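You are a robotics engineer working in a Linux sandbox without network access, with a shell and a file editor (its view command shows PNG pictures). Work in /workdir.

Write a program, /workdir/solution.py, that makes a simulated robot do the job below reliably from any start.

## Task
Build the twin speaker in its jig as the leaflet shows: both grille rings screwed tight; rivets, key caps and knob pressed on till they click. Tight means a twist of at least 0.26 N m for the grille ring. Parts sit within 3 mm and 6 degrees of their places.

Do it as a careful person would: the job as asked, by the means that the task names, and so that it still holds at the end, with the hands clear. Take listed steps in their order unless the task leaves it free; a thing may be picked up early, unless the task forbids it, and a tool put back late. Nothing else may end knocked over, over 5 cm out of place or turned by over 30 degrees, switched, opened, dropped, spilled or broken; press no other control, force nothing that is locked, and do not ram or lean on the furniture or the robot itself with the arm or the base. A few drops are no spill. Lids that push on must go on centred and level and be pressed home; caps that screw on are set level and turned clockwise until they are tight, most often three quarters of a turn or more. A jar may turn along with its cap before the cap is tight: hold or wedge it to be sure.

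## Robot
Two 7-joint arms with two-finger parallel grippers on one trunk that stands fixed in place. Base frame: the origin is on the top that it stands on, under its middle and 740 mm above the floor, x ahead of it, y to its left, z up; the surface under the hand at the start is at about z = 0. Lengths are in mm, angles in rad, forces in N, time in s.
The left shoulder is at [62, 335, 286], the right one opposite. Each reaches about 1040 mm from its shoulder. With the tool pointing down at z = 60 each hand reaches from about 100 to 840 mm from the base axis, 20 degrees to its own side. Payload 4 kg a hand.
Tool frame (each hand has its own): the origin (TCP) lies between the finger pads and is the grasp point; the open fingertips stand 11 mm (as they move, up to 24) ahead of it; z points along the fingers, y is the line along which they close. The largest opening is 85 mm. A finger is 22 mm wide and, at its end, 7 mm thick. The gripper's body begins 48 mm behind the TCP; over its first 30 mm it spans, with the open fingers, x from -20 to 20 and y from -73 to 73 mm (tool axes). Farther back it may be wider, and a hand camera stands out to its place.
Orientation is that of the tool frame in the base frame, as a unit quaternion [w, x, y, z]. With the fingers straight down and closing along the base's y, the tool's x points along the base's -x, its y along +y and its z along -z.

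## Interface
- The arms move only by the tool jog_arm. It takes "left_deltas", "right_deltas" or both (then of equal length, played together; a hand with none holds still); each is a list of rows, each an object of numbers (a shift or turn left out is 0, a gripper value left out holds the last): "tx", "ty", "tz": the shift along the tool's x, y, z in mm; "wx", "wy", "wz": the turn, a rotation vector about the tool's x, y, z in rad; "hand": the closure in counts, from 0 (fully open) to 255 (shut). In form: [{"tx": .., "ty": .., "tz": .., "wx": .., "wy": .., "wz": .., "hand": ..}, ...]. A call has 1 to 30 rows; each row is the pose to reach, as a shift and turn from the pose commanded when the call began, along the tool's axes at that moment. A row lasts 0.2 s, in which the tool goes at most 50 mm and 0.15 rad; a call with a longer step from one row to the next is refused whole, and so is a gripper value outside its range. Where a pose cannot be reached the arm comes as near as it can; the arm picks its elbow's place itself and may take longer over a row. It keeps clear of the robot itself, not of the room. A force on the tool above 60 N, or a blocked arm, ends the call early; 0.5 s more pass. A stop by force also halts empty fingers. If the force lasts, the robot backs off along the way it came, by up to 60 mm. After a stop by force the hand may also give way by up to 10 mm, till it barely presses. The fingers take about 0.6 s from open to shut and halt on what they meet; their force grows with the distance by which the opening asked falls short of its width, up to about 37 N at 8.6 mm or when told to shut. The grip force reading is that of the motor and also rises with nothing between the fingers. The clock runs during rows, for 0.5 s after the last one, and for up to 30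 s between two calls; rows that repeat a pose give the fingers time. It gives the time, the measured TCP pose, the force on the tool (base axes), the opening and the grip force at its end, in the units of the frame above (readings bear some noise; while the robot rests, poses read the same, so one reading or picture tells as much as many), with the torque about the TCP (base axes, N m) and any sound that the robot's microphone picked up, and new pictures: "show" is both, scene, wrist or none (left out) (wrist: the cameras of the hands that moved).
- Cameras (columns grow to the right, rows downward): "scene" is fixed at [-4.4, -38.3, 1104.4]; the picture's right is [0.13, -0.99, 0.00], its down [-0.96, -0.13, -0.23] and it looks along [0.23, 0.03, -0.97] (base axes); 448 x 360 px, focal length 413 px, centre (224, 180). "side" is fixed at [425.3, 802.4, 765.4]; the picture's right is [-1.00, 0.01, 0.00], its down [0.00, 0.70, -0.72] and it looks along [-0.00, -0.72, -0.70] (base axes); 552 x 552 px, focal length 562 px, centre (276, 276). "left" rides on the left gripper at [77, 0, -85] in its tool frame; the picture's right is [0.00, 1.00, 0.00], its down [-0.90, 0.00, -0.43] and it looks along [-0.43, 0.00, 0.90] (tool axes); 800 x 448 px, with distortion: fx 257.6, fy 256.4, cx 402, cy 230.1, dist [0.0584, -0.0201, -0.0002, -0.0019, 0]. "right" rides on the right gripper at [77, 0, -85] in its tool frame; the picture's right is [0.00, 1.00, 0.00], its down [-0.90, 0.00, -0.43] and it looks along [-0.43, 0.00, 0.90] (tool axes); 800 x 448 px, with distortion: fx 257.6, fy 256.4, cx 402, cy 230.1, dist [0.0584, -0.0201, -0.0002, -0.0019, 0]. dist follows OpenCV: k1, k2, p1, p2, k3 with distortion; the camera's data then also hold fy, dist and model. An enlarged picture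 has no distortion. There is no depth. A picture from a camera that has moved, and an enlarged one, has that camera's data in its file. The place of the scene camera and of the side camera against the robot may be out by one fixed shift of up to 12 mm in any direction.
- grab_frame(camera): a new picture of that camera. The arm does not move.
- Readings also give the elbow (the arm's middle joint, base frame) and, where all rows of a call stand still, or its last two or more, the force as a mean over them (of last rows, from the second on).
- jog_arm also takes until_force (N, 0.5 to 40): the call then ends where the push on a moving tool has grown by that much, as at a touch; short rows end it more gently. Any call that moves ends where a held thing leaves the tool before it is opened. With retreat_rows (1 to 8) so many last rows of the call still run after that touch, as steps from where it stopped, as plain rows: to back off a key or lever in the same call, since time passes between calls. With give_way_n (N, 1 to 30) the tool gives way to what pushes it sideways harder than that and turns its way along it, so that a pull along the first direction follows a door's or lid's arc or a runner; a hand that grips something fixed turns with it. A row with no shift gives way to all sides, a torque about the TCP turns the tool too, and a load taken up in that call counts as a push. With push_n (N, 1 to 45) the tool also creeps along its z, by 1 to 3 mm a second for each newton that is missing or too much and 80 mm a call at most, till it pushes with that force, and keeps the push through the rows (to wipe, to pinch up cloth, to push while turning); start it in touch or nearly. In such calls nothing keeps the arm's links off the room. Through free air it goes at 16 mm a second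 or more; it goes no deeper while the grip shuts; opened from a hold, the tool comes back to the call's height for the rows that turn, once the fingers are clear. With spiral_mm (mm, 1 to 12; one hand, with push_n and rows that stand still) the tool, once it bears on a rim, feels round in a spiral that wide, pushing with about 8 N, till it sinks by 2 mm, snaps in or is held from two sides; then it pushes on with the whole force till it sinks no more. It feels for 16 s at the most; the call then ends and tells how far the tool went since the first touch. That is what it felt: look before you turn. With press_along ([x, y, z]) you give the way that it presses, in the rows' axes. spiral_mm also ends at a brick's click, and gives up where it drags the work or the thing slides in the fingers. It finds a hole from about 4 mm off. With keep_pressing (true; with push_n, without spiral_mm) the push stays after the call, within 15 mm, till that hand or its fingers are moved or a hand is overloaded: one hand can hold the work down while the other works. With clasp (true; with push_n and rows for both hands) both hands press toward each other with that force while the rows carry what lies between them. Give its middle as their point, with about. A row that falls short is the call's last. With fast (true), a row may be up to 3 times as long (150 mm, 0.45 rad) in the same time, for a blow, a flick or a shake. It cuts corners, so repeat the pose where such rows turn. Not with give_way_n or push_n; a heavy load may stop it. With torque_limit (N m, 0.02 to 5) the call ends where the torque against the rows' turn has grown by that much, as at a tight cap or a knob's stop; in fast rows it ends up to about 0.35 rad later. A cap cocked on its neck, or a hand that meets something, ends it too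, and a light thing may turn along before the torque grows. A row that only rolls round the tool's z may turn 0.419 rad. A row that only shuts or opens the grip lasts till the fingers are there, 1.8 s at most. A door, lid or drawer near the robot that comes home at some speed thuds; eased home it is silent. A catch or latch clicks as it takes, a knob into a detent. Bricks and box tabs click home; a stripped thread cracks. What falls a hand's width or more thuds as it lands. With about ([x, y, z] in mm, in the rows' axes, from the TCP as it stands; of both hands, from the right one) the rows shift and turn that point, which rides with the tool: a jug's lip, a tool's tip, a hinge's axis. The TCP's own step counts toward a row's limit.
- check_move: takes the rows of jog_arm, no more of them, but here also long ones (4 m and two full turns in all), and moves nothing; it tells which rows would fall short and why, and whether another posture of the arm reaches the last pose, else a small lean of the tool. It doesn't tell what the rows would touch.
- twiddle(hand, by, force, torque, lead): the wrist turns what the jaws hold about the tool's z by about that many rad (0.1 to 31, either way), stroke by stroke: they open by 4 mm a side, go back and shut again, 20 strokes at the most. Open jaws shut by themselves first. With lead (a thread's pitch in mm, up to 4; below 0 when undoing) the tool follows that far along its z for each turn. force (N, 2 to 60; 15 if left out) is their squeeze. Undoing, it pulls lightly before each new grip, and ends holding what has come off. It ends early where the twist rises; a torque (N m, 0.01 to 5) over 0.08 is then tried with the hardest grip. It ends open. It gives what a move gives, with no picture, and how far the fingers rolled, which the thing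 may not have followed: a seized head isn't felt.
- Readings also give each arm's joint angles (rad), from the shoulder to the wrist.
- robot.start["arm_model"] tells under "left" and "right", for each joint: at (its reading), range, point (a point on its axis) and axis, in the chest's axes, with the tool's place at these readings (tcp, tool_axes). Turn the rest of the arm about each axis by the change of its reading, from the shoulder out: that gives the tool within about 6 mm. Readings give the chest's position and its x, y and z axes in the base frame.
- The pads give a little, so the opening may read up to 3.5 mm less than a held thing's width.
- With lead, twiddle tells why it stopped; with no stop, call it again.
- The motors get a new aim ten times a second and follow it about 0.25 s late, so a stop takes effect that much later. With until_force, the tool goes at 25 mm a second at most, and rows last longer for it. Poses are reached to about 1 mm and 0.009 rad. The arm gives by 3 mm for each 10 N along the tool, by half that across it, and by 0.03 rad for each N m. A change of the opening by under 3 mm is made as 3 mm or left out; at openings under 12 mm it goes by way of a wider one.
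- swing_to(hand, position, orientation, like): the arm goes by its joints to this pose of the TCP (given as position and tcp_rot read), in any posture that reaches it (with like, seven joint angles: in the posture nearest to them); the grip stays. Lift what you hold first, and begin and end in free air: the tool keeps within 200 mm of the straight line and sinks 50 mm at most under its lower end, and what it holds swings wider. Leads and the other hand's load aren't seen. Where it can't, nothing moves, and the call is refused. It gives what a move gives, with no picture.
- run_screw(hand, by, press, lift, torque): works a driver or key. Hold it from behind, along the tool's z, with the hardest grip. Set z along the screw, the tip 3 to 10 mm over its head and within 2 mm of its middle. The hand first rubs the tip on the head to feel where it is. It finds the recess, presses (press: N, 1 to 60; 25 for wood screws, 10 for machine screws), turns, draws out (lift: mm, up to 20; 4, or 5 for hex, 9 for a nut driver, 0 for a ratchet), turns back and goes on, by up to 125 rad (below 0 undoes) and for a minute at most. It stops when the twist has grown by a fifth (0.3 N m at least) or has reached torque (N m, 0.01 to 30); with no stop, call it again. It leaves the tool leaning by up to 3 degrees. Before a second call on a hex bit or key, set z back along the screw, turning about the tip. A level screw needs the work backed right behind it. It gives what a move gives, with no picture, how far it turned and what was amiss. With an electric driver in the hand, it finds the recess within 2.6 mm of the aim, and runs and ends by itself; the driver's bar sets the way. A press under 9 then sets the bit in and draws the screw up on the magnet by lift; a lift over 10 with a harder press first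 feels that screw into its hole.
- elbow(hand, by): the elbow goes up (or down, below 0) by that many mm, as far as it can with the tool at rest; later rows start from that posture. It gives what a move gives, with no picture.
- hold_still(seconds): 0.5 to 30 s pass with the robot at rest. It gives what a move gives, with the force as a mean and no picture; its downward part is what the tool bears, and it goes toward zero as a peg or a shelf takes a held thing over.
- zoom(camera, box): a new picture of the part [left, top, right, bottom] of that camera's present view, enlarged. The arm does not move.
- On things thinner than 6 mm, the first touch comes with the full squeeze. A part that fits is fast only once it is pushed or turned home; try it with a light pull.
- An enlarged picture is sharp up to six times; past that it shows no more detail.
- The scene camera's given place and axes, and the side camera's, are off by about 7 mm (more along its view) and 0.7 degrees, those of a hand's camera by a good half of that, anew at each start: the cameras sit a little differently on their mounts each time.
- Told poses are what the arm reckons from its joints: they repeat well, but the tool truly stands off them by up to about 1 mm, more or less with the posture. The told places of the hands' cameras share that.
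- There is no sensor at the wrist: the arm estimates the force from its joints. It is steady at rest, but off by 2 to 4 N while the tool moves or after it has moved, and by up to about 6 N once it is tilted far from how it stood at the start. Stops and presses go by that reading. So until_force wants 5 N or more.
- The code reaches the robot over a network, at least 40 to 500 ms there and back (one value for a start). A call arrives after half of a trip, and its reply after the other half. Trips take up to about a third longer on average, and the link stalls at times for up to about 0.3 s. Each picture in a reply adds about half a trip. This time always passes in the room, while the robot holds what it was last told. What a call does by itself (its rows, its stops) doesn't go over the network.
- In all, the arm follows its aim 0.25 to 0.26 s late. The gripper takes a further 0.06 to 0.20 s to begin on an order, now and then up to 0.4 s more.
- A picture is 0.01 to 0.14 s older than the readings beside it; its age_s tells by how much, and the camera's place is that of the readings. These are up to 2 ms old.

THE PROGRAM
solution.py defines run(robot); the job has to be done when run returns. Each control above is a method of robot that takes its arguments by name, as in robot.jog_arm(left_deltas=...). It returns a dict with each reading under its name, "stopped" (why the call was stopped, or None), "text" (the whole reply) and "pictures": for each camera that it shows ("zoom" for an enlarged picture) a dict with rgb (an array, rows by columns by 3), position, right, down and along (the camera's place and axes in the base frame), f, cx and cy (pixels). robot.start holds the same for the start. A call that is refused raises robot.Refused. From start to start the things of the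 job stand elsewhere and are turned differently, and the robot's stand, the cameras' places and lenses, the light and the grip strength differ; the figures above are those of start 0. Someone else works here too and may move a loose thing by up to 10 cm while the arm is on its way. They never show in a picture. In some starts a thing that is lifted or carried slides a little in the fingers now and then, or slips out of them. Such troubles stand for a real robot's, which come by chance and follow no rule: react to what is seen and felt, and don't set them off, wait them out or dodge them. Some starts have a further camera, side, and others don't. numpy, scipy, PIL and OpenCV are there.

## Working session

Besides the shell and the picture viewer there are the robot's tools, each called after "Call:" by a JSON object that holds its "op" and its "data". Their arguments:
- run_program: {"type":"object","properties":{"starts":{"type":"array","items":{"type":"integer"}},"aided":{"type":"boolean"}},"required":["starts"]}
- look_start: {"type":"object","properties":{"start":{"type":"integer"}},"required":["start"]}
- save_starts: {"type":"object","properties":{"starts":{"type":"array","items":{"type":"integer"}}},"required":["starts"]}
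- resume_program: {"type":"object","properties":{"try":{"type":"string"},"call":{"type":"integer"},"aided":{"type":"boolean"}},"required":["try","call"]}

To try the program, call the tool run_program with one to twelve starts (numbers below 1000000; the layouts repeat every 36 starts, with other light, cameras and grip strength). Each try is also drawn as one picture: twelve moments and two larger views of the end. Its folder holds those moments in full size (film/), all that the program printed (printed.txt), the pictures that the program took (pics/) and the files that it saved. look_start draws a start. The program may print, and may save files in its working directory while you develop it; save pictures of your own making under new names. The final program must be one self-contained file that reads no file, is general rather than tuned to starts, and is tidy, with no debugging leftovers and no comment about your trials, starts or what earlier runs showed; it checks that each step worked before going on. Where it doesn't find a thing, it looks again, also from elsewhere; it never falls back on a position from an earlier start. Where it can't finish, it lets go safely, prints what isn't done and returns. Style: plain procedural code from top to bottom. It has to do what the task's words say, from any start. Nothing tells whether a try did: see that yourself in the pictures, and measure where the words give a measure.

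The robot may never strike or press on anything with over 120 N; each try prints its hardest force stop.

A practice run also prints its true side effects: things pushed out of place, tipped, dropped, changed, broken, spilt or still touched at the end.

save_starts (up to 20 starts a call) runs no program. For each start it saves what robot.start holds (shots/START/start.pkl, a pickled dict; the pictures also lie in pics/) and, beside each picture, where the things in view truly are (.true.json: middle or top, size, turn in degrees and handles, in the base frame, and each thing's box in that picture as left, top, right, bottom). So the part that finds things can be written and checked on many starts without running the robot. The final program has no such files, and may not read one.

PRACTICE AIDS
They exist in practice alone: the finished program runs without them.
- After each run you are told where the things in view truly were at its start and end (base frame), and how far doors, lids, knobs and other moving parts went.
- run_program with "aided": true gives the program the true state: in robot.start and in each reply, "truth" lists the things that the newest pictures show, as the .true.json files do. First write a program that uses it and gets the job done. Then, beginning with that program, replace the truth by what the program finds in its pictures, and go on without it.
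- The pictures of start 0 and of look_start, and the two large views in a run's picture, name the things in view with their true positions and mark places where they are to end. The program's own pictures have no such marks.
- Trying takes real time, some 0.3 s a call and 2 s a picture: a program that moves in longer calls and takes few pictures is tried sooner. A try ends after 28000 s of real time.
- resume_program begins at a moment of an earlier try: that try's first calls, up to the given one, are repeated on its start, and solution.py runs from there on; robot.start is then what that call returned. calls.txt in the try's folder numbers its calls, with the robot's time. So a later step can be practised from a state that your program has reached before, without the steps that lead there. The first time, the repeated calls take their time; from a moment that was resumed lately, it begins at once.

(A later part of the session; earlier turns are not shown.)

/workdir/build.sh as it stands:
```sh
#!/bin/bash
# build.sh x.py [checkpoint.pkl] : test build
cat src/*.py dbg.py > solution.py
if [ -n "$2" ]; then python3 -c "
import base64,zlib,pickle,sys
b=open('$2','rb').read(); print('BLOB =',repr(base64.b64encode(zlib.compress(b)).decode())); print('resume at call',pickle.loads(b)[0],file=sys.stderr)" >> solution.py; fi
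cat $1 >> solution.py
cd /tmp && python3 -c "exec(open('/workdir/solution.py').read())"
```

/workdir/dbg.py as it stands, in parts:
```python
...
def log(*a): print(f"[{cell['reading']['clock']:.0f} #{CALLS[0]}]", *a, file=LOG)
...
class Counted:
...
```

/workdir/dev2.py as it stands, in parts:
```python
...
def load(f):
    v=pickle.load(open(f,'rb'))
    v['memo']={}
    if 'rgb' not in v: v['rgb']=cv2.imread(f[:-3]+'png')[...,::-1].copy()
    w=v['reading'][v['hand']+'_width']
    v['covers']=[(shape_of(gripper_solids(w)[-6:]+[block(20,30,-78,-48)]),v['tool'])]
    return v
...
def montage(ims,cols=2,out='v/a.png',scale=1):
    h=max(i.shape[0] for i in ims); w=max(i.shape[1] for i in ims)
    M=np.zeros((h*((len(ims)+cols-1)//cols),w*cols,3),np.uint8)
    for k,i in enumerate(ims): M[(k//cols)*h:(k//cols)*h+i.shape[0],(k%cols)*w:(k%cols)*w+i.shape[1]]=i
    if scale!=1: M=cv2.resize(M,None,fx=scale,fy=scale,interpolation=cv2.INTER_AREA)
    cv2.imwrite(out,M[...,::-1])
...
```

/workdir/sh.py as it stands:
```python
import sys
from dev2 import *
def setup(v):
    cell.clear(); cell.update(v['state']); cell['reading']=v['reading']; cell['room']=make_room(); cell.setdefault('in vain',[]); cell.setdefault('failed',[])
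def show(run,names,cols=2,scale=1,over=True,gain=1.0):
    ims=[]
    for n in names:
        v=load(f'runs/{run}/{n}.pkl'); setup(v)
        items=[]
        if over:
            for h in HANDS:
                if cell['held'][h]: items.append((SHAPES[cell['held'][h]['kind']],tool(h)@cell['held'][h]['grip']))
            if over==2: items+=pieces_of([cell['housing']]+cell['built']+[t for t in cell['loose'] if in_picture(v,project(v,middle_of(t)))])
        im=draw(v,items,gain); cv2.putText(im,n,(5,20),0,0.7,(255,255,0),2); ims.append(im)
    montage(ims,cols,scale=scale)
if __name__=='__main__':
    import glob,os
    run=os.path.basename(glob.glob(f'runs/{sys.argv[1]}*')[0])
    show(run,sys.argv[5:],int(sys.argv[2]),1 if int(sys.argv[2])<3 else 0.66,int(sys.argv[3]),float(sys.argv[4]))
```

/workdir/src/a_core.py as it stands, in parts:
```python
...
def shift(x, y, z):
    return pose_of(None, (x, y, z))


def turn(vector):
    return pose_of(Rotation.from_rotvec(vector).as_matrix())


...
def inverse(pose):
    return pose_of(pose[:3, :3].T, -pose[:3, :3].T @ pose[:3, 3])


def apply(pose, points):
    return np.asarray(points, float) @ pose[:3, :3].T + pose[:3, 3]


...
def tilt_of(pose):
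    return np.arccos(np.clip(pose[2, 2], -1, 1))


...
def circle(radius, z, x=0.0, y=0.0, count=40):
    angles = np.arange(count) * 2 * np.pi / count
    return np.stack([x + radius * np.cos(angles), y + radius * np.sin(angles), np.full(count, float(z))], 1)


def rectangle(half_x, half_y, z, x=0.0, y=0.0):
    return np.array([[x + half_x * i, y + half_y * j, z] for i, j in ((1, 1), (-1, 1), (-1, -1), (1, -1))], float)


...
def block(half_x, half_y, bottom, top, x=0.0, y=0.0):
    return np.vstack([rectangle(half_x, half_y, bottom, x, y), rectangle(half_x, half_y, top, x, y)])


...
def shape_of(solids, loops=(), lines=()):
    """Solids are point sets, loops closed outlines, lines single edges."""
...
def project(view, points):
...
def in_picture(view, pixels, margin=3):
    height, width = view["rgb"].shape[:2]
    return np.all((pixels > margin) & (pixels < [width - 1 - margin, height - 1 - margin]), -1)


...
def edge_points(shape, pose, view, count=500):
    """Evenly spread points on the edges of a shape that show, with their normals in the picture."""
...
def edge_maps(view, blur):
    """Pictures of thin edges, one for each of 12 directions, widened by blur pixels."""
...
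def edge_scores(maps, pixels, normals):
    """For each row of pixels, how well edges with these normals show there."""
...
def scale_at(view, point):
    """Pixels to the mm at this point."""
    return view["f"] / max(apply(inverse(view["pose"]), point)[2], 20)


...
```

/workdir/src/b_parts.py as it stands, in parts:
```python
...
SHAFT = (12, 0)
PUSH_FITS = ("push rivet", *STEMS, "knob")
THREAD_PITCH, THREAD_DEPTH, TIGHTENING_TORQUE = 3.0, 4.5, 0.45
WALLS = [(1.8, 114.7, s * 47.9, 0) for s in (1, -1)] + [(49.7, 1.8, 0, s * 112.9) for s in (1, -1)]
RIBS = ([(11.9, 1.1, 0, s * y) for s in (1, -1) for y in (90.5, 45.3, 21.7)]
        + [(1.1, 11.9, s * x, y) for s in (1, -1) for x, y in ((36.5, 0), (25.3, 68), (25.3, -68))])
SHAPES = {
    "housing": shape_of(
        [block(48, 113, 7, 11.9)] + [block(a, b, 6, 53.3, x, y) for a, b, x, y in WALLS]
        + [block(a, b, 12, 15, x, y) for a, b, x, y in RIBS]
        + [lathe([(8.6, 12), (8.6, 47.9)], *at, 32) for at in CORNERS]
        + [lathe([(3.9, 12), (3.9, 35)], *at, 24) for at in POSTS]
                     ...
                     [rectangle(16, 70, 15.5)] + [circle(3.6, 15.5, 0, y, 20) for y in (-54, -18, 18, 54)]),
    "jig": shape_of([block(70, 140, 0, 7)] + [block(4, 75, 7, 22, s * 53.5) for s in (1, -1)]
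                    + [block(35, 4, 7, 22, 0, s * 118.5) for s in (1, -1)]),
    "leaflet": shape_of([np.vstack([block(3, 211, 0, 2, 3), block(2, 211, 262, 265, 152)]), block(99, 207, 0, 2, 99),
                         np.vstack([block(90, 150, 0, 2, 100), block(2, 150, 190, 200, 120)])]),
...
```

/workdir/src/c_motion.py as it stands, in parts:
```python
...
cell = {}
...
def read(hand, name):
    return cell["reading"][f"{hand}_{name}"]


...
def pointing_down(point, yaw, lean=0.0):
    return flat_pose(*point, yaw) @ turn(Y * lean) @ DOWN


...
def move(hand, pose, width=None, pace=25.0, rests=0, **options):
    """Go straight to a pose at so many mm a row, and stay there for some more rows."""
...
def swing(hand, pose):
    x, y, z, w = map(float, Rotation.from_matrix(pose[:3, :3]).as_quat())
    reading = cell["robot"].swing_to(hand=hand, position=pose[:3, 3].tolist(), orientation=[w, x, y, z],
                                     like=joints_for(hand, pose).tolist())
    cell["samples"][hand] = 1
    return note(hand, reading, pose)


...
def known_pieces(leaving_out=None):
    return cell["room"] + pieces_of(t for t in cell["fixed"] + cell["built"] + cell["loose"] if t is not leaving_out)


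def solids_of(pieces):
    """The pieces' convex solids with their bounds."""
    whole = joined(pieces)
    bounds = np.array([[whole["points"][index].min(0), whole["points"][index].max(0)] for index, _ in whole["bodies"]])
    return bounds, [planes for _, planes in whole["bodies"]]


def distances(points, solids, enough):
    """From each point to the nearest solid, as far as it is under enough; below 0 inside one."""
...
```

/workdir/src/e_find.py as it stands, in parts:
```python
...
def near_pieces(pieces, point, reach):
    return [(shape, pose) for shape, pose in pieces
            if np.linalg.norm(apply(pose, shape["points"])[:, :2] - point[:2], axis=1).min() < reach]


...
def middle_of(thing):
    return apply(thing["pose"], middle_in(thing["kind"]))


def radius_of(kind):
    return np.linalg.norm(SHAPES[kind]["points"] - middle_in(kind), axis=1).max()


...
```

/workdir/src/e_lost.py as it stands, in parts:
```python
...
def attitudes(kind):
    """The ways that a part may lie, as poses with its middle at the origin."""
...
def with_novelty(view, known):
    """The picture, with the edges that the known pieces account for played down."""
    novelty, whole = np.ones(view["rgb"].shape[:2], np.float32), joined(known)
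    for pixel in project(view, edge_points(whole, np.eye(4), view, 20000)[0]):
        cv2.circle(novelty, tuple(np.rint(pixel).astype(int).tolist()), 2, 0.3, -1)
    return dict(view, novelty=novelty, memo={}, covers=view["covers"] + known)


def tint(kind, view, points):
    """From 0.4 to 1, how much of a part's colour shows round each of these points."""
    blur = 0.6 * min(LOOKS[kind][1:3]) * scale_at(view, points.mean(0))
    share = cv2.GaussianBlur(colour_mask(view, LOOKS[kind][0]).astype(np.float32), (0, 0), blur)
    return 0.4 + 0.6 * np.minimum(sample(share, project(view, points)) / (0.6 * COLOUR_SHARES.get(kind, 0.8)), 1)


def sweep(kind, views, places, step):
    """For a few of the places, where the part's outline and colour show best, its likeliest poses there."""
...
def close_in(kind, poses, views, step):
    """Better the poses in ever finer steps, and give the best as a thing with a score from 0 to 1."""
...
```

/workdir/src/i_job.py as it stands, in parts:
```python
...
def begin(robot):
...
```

View /workdir/v/a.png

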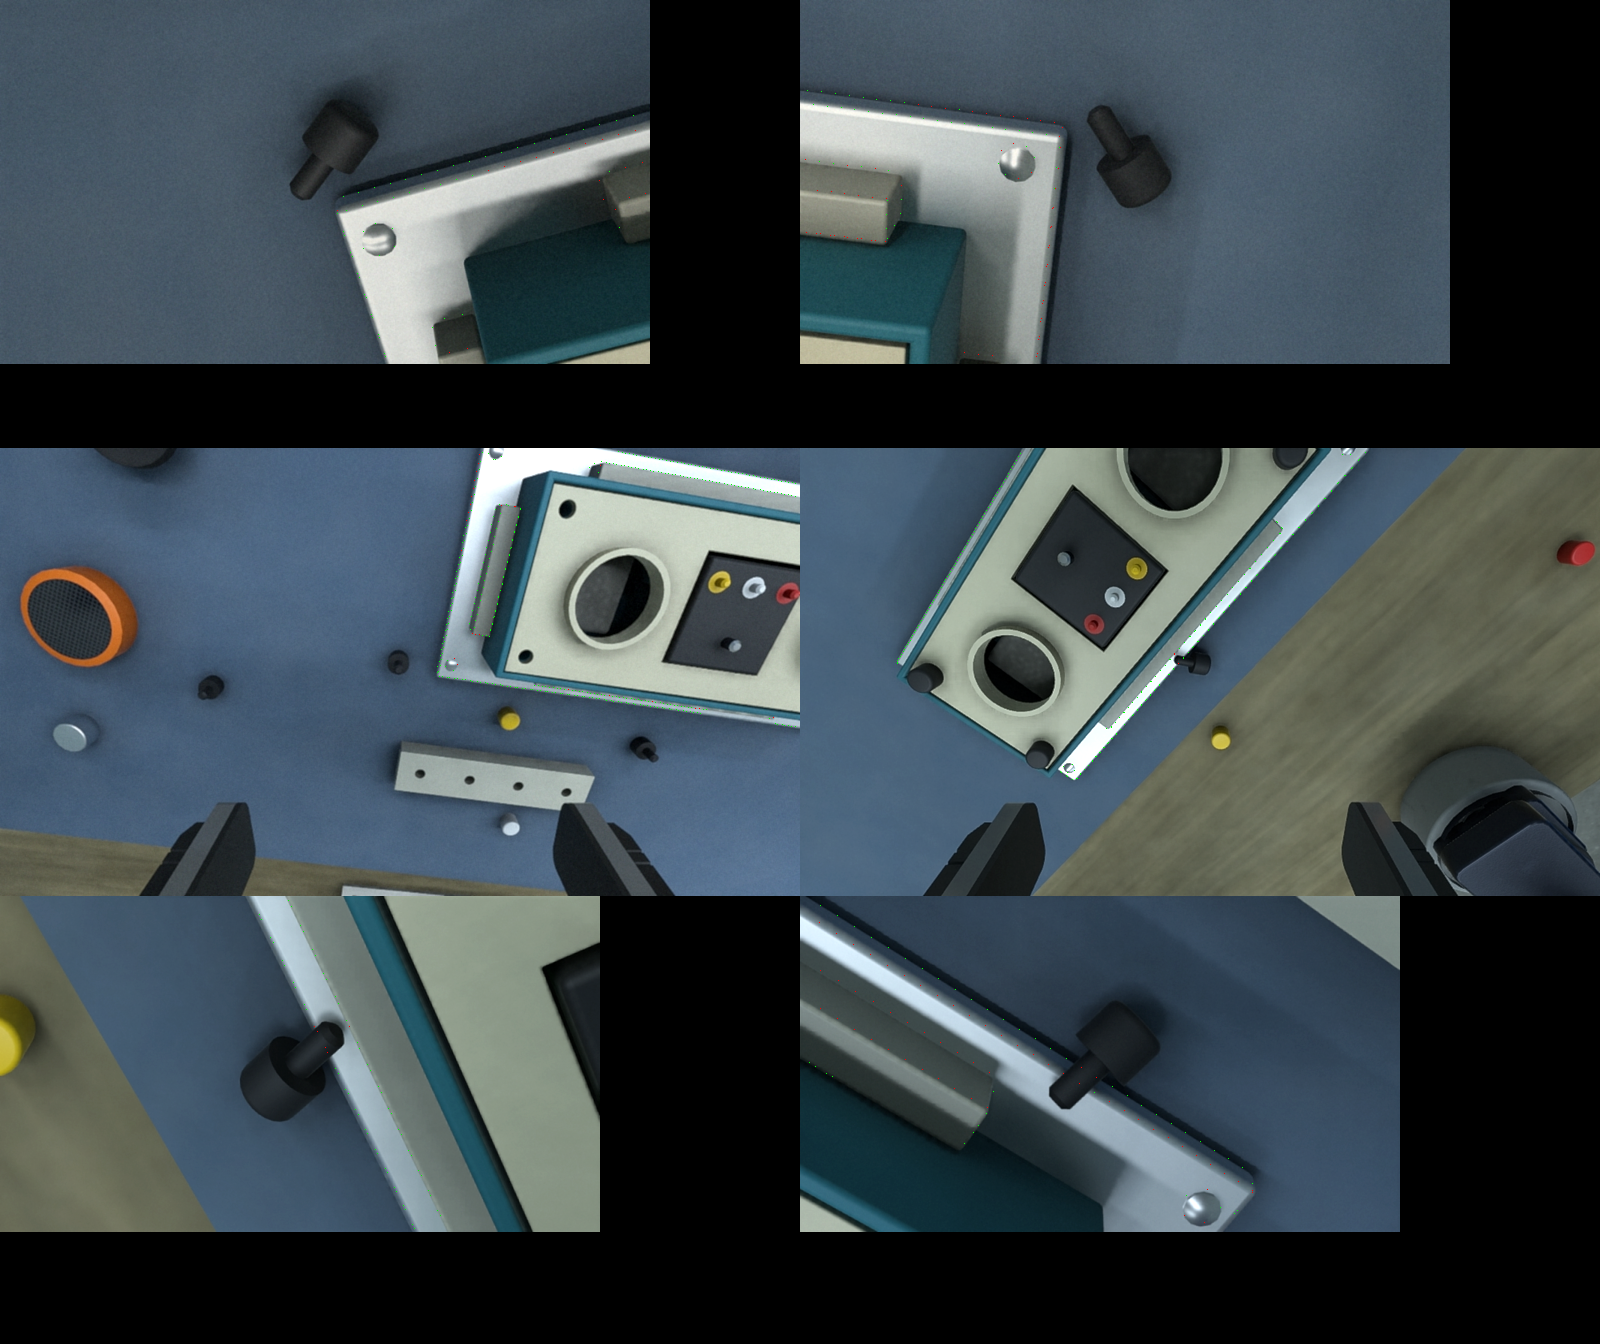

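```bash
cd /workdir; python3 - <<'E'
import re
p='src/b_parts.py'; s=open(p).read()
old=s[s.index('    "jig": shape_of('):s.index('    "leaflet": shape_of(')]
new='''    "jig": shape_of([block(69.3, 139.2, 0, 8.2)] + [block(a, b, 8, 23.5, x, y) for a, b, x, y in STOPS],
                    [rectangle(68.5, 138.4, 8.2)] + [rectangle(a, b, 23.5, x, y) for a, b, x, y in STOPS]
                    + [circle(4.2, 8.5, i * 59.8, j * 131.6, 16) for i in (1, -1) for j in (1, -1)]),
'''
s=s.replace(old,new)
s=s.replace('RIBS = (','STOPS = [(5.2, 80, s * 55.6, 0) for s in (1, -1)] + [(35, 5.1, 0, s * 120.4) for s in (1, -1)]\nRIBS = (')
open(p,'w').write(s)
E
cat > t24.py <<'E'
from sh import *
R='runs/022_start58/'
vs=[load(R+f'f5_{k}.pkl') for k in range(3)]
setup(vs[-1])
kind='push rivet'; point=np.array([324,-76,25.]); reach=130
radius, known = radius_of(kind), near_pieces(known_pieces(), point, reach + 150)
step = max(radius / 7, reach / 60)
line = np.arange(-reach, reach + step, step)
places = np.stack(np.meshgrid(point[0] + line, point[1] + line, np.arange(5, 100, 1.5 * step)), -1).reshape(-1, 3)
places = places[np.linalg.norm(places[:, :2] - point[:2], axis=1) < reach + step]
gaps = np.minimum(distances(places, solids_of(known_pieces()), 0.5 * radius + 7), places[:, 2])
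places = places[(gaps > 4 - radius / 3) & (gaps < 0.45 * radius + 6)]
print(radius,step,len(places))
views = [with_novelty(view, known) for view in vs]
shape, middle, turns = SHAPES[kind], places.mean(0), attitudes(kind)
scores = np.zeros((len(turns), len(places)), np.float32)
for view in views:
    maps, spots = edge_maps(view, 0.6 * step * scale_at(view, middle)), project(view, places)[:, None].astype(np.float32)
    sizes = np.float32(view["f"] / scale_at(view, middle) / apply(inverse(view["pose"]), places)[:, 2:, None])
    weights = tint(kind, view, places) * in_picture(view, spots[:, 0])
    for k, attitude in enumerate(turns):
        pose = shift(*middle) @ attitude
        points, normals, _ = edge_points(shape, pose, dict(view, covers=[]), 30 + 1.5 * radius_of(kind))
        outline = np.float32(project(view, apply(pose, points)) - project(view, middle))
        scores[k] += weights * edge_scores(maps, spots + sizes * outline, normals)
for n in range(14):
    i=scores.max(0).argmax(); print(places[i],scores[:,i].max(),tilt_of(turns[scores[:,i].argmax()]))
    scores[:,np.linalg.norm(places-places[i],axis=1)<0.4*radius+4]=0
montage([np.repeat((255*v['memo']['ridges'][0]).astype(np.uint8)[...,None],3,2) for v in views[:2]],1)
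E
python3 t24.py
```

```text
12.776932339180638 2.1666666666666665 60461
[324.   -76.     8.25] 1.5958132 3.141592653589793
[ 358.67 -193.     11.5 ] 1.0329645 2.6179938779914944
[267.67  32.33  47.25] 0.8129289 0.0
[243.83  23.67  44.  ] 0.7835076 0.5235987755982987
[274.17  25.83  60.25] 0.77683437 0.5235987755982989
[265.5   41.    40.75] 0.74991316 0.5235987755982989
[ 354.33 -193.     21.25] 0.72436196 0.5235987755982987
[252.5   10.67  60.25] 0.7064422 0.5235987755982987
[263.33  15.    63.5 ] 0.67325664 2.0943951023931953
[269.83   8.5   70.  ] 0.6610249 0.5235987755982987
[ 352.17 -197.33    5.  ] 0.657113 1.5707963267948963
[269.83  34.5   60.25] 0.65049237 1.0471975511965974
[250.33  25.83  37.5 ] 0.6446338 0.5235987755982987
[259.     6.33  70.  ] 0.6420094 0.5235987755982987
```

View /workdir/v/a.png

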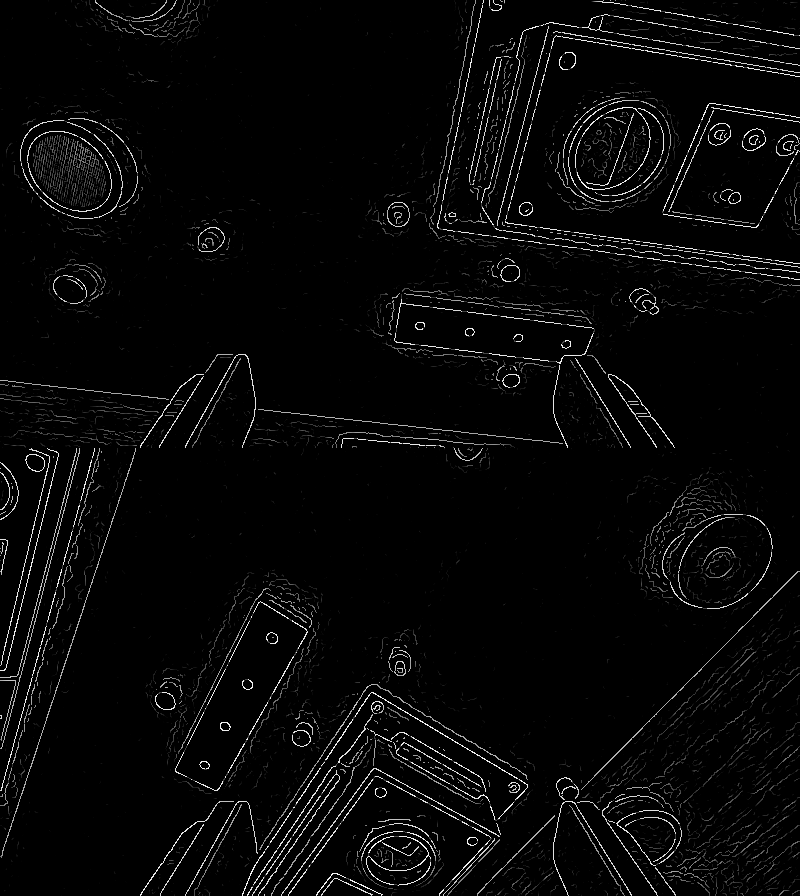

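```bash
cd /workdir; cat >> t24.py <<'E'
v=views[0]; print((v['novelty']<1).mean(), v['novelty'].min(), v['memo']['ridges'][0][320:335,490].round(2), v['memo']['ridges'][0][200:230,398].round(2))
g=sweep(kind,views,places,step)
t=close_in(kind,g[0],views,step); print(middle_of(t),tilt_of(t['pose']),t['score'])
print([ (u['kind'],middle_of(u).round()) for u in cell['loose'] if np.linalg.norm(middle_of(u)-middle_of(t))<30])
E
python3 t24.py | tail -5
```

```text
[250.33  25.83  37.5 ] 0.6446338 0.5235987755982987
[259.     6.33  70.  ] 0.6420094 0.5235987755982987
0.01107421875 0.3 [0. 0. 0. 0. 0. 0. 0. 0. 0. 0. 0. 0. 0. 0. 0.] [0.   0.   0.85 0.   0.   0.   0.69 0.   0.   0.   0.   0.   0.74 0.   0.   0.   0.   0.76 0.   0.   0.   0.   0.   0.42 0.   0.   0.8  0.   0.   0.  ]
[323.68 -76.31   1.09] 0.025454797004507812 0.9864253393665159
[]
```

```bash
cd /workdir; cp -r src src_old3; cat > x1.py <<'E'

def run(robot):
    robot = Counted(robot)
    begin(robot)
    p = pointing_down((400, 300, 150), np.pi)
    swing('left', p)
    for d in (15, 30, 60, 120, 240, 400):
        for q in (shift(0, -d, 0) @ p, p):
            t = cell['reading']['clock']; swing('left', q); log(d, round(cell['reading']['clock'] - t, 2))
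    for a in (0.3, 1.0):
        t = cell['reading']['clock']; swing('left', p @ turn(Z * a)); log('roll', a, round(cell['reading']['clock'] - t, 2)); swing('left', p)
    t = cell['reading']['clock']; move('left', shift(0, -20, 0) @ p); log('jog1', round(cell['reading']['clock'] - t, 2))
E
./build.sh x1.py
```

```text
(no output)
```

Call:
{"op": "run_program", "data": {"starts": [0]}}

```text
start 0: the program ran to its end; ended at 56 s after 22 calls; force stops 0; side effects: none; picture: runs/023_start0/film.png
truly, at the start (base frame, mm): battery pack middle [297.0, 313.0, 10.0], turned -171.0 degrees; felt pad middle [266.0, 193.0, 8.0], turned -100.0 degrees; felt pad middle [294.0, 420.0, 8.0], turned -179.0 degrees; amplifier board middle [450.0, 133.0, 15.0], turned -14.0 degrees; front panel middle [546.0, 370.0, 7.0], turned 32.0 degrees; speaker driver middle [417.0, -44.0, 17.0], turned -75.0 degrees; speaker driver middle [500.0, -112.0, 17.0], turned -98.0 degrees; grille ring middle [557.0, -287.0, 10.0], turned -39.0 degrees; grille ring middle [406.0, -303.0, 10.0], turned -127.0 degrees; push rivet middle [390.0, -213.0, 12.0], turned -45.0 degrees; push rivet middle [516.0, -182.0, 12.0], turned -54.0 degrees; push rivet middle [567.0, -392.0, 12.0], turned -92.0 degrees; push rivet middle [199.0, -321.0, 12.0], turned 57.0 degrees; red key cap middle [479.0, -234.0, 6.0], turned -27.0 degrees; white key cap middle [503.0, 59.0, 6.0], turned 39.0 degrees; yellow key cap middle [244.0, -188.0, 6.0], turned -67.0 degrees
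truly, at the end (base frame, mm): battery pack middle [297.0, 313.0, 10.0], turned -171.0 degrees; felt pad middle [266.0, 193.0, 8.0], turned -100.0 degrees; felt pad middle [294.0, 420.0, 8.0], turned -179.0 degrees; amplifier board middle [450.0, 133.0, 15.0], turned -14.0 degrees; front panel middle [546.0, 370.0, 7.0], turned 32.0 degrees; speaker driver middle [417.0, -44.0, 17.0], turned -75.0 degrees; speaker driver middle [500.0, -112.0, 17.0], turned -98.0 degrees; grille ring middle [557.0, -287.0, 10.0], turned -39.0 degrees; grille ring middle [406.0, -303.0, 10.0], turned -127.0 degrees; push rivet middle [390.0, -213.0, 12.0], turned -45.0 degrees; push rivet middle [516.0, -182.0, 12.0], turned -54.0 degrees; push rivet middle [567.0, -392.0, 12.0], turned -92.0 degrees; push rivet middle [199.0, -321.0, 12.0], turned 57.0 degrees; red key cap middle [479.0, -234.0, 6.0], turned -27.0 degrees; white key cap middle [503.0, 59.0, 6.0], turned 39.0 degrees; yellow key cap middle [244.0, -188.0, 6.0], turned -67.0 degrees
```

```bash
cd /workdir; cat runs/023*/log.txt | tr '\n' ';'; ./build.sh x0.py
```

```text
[21 #6] 15 1.2;[22 #7] 15 1.1;[23 #8] 30 1.3;[25 #9] 30 1.3;[26 #10] 60 1.4;[28 #11] 60 1.7;[30 #12] 120 1.9;[32 #13] 120 2.0;[34 #14] 240 2.6;[37 #15] 240 2.7;[40 #16] 400 3.6;[44 #17] 400 3.3;[46 #18] roll 0.3 1.8;[51 #20] roll 1.0 3.8;[56 #22] jog1 1.0;
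```

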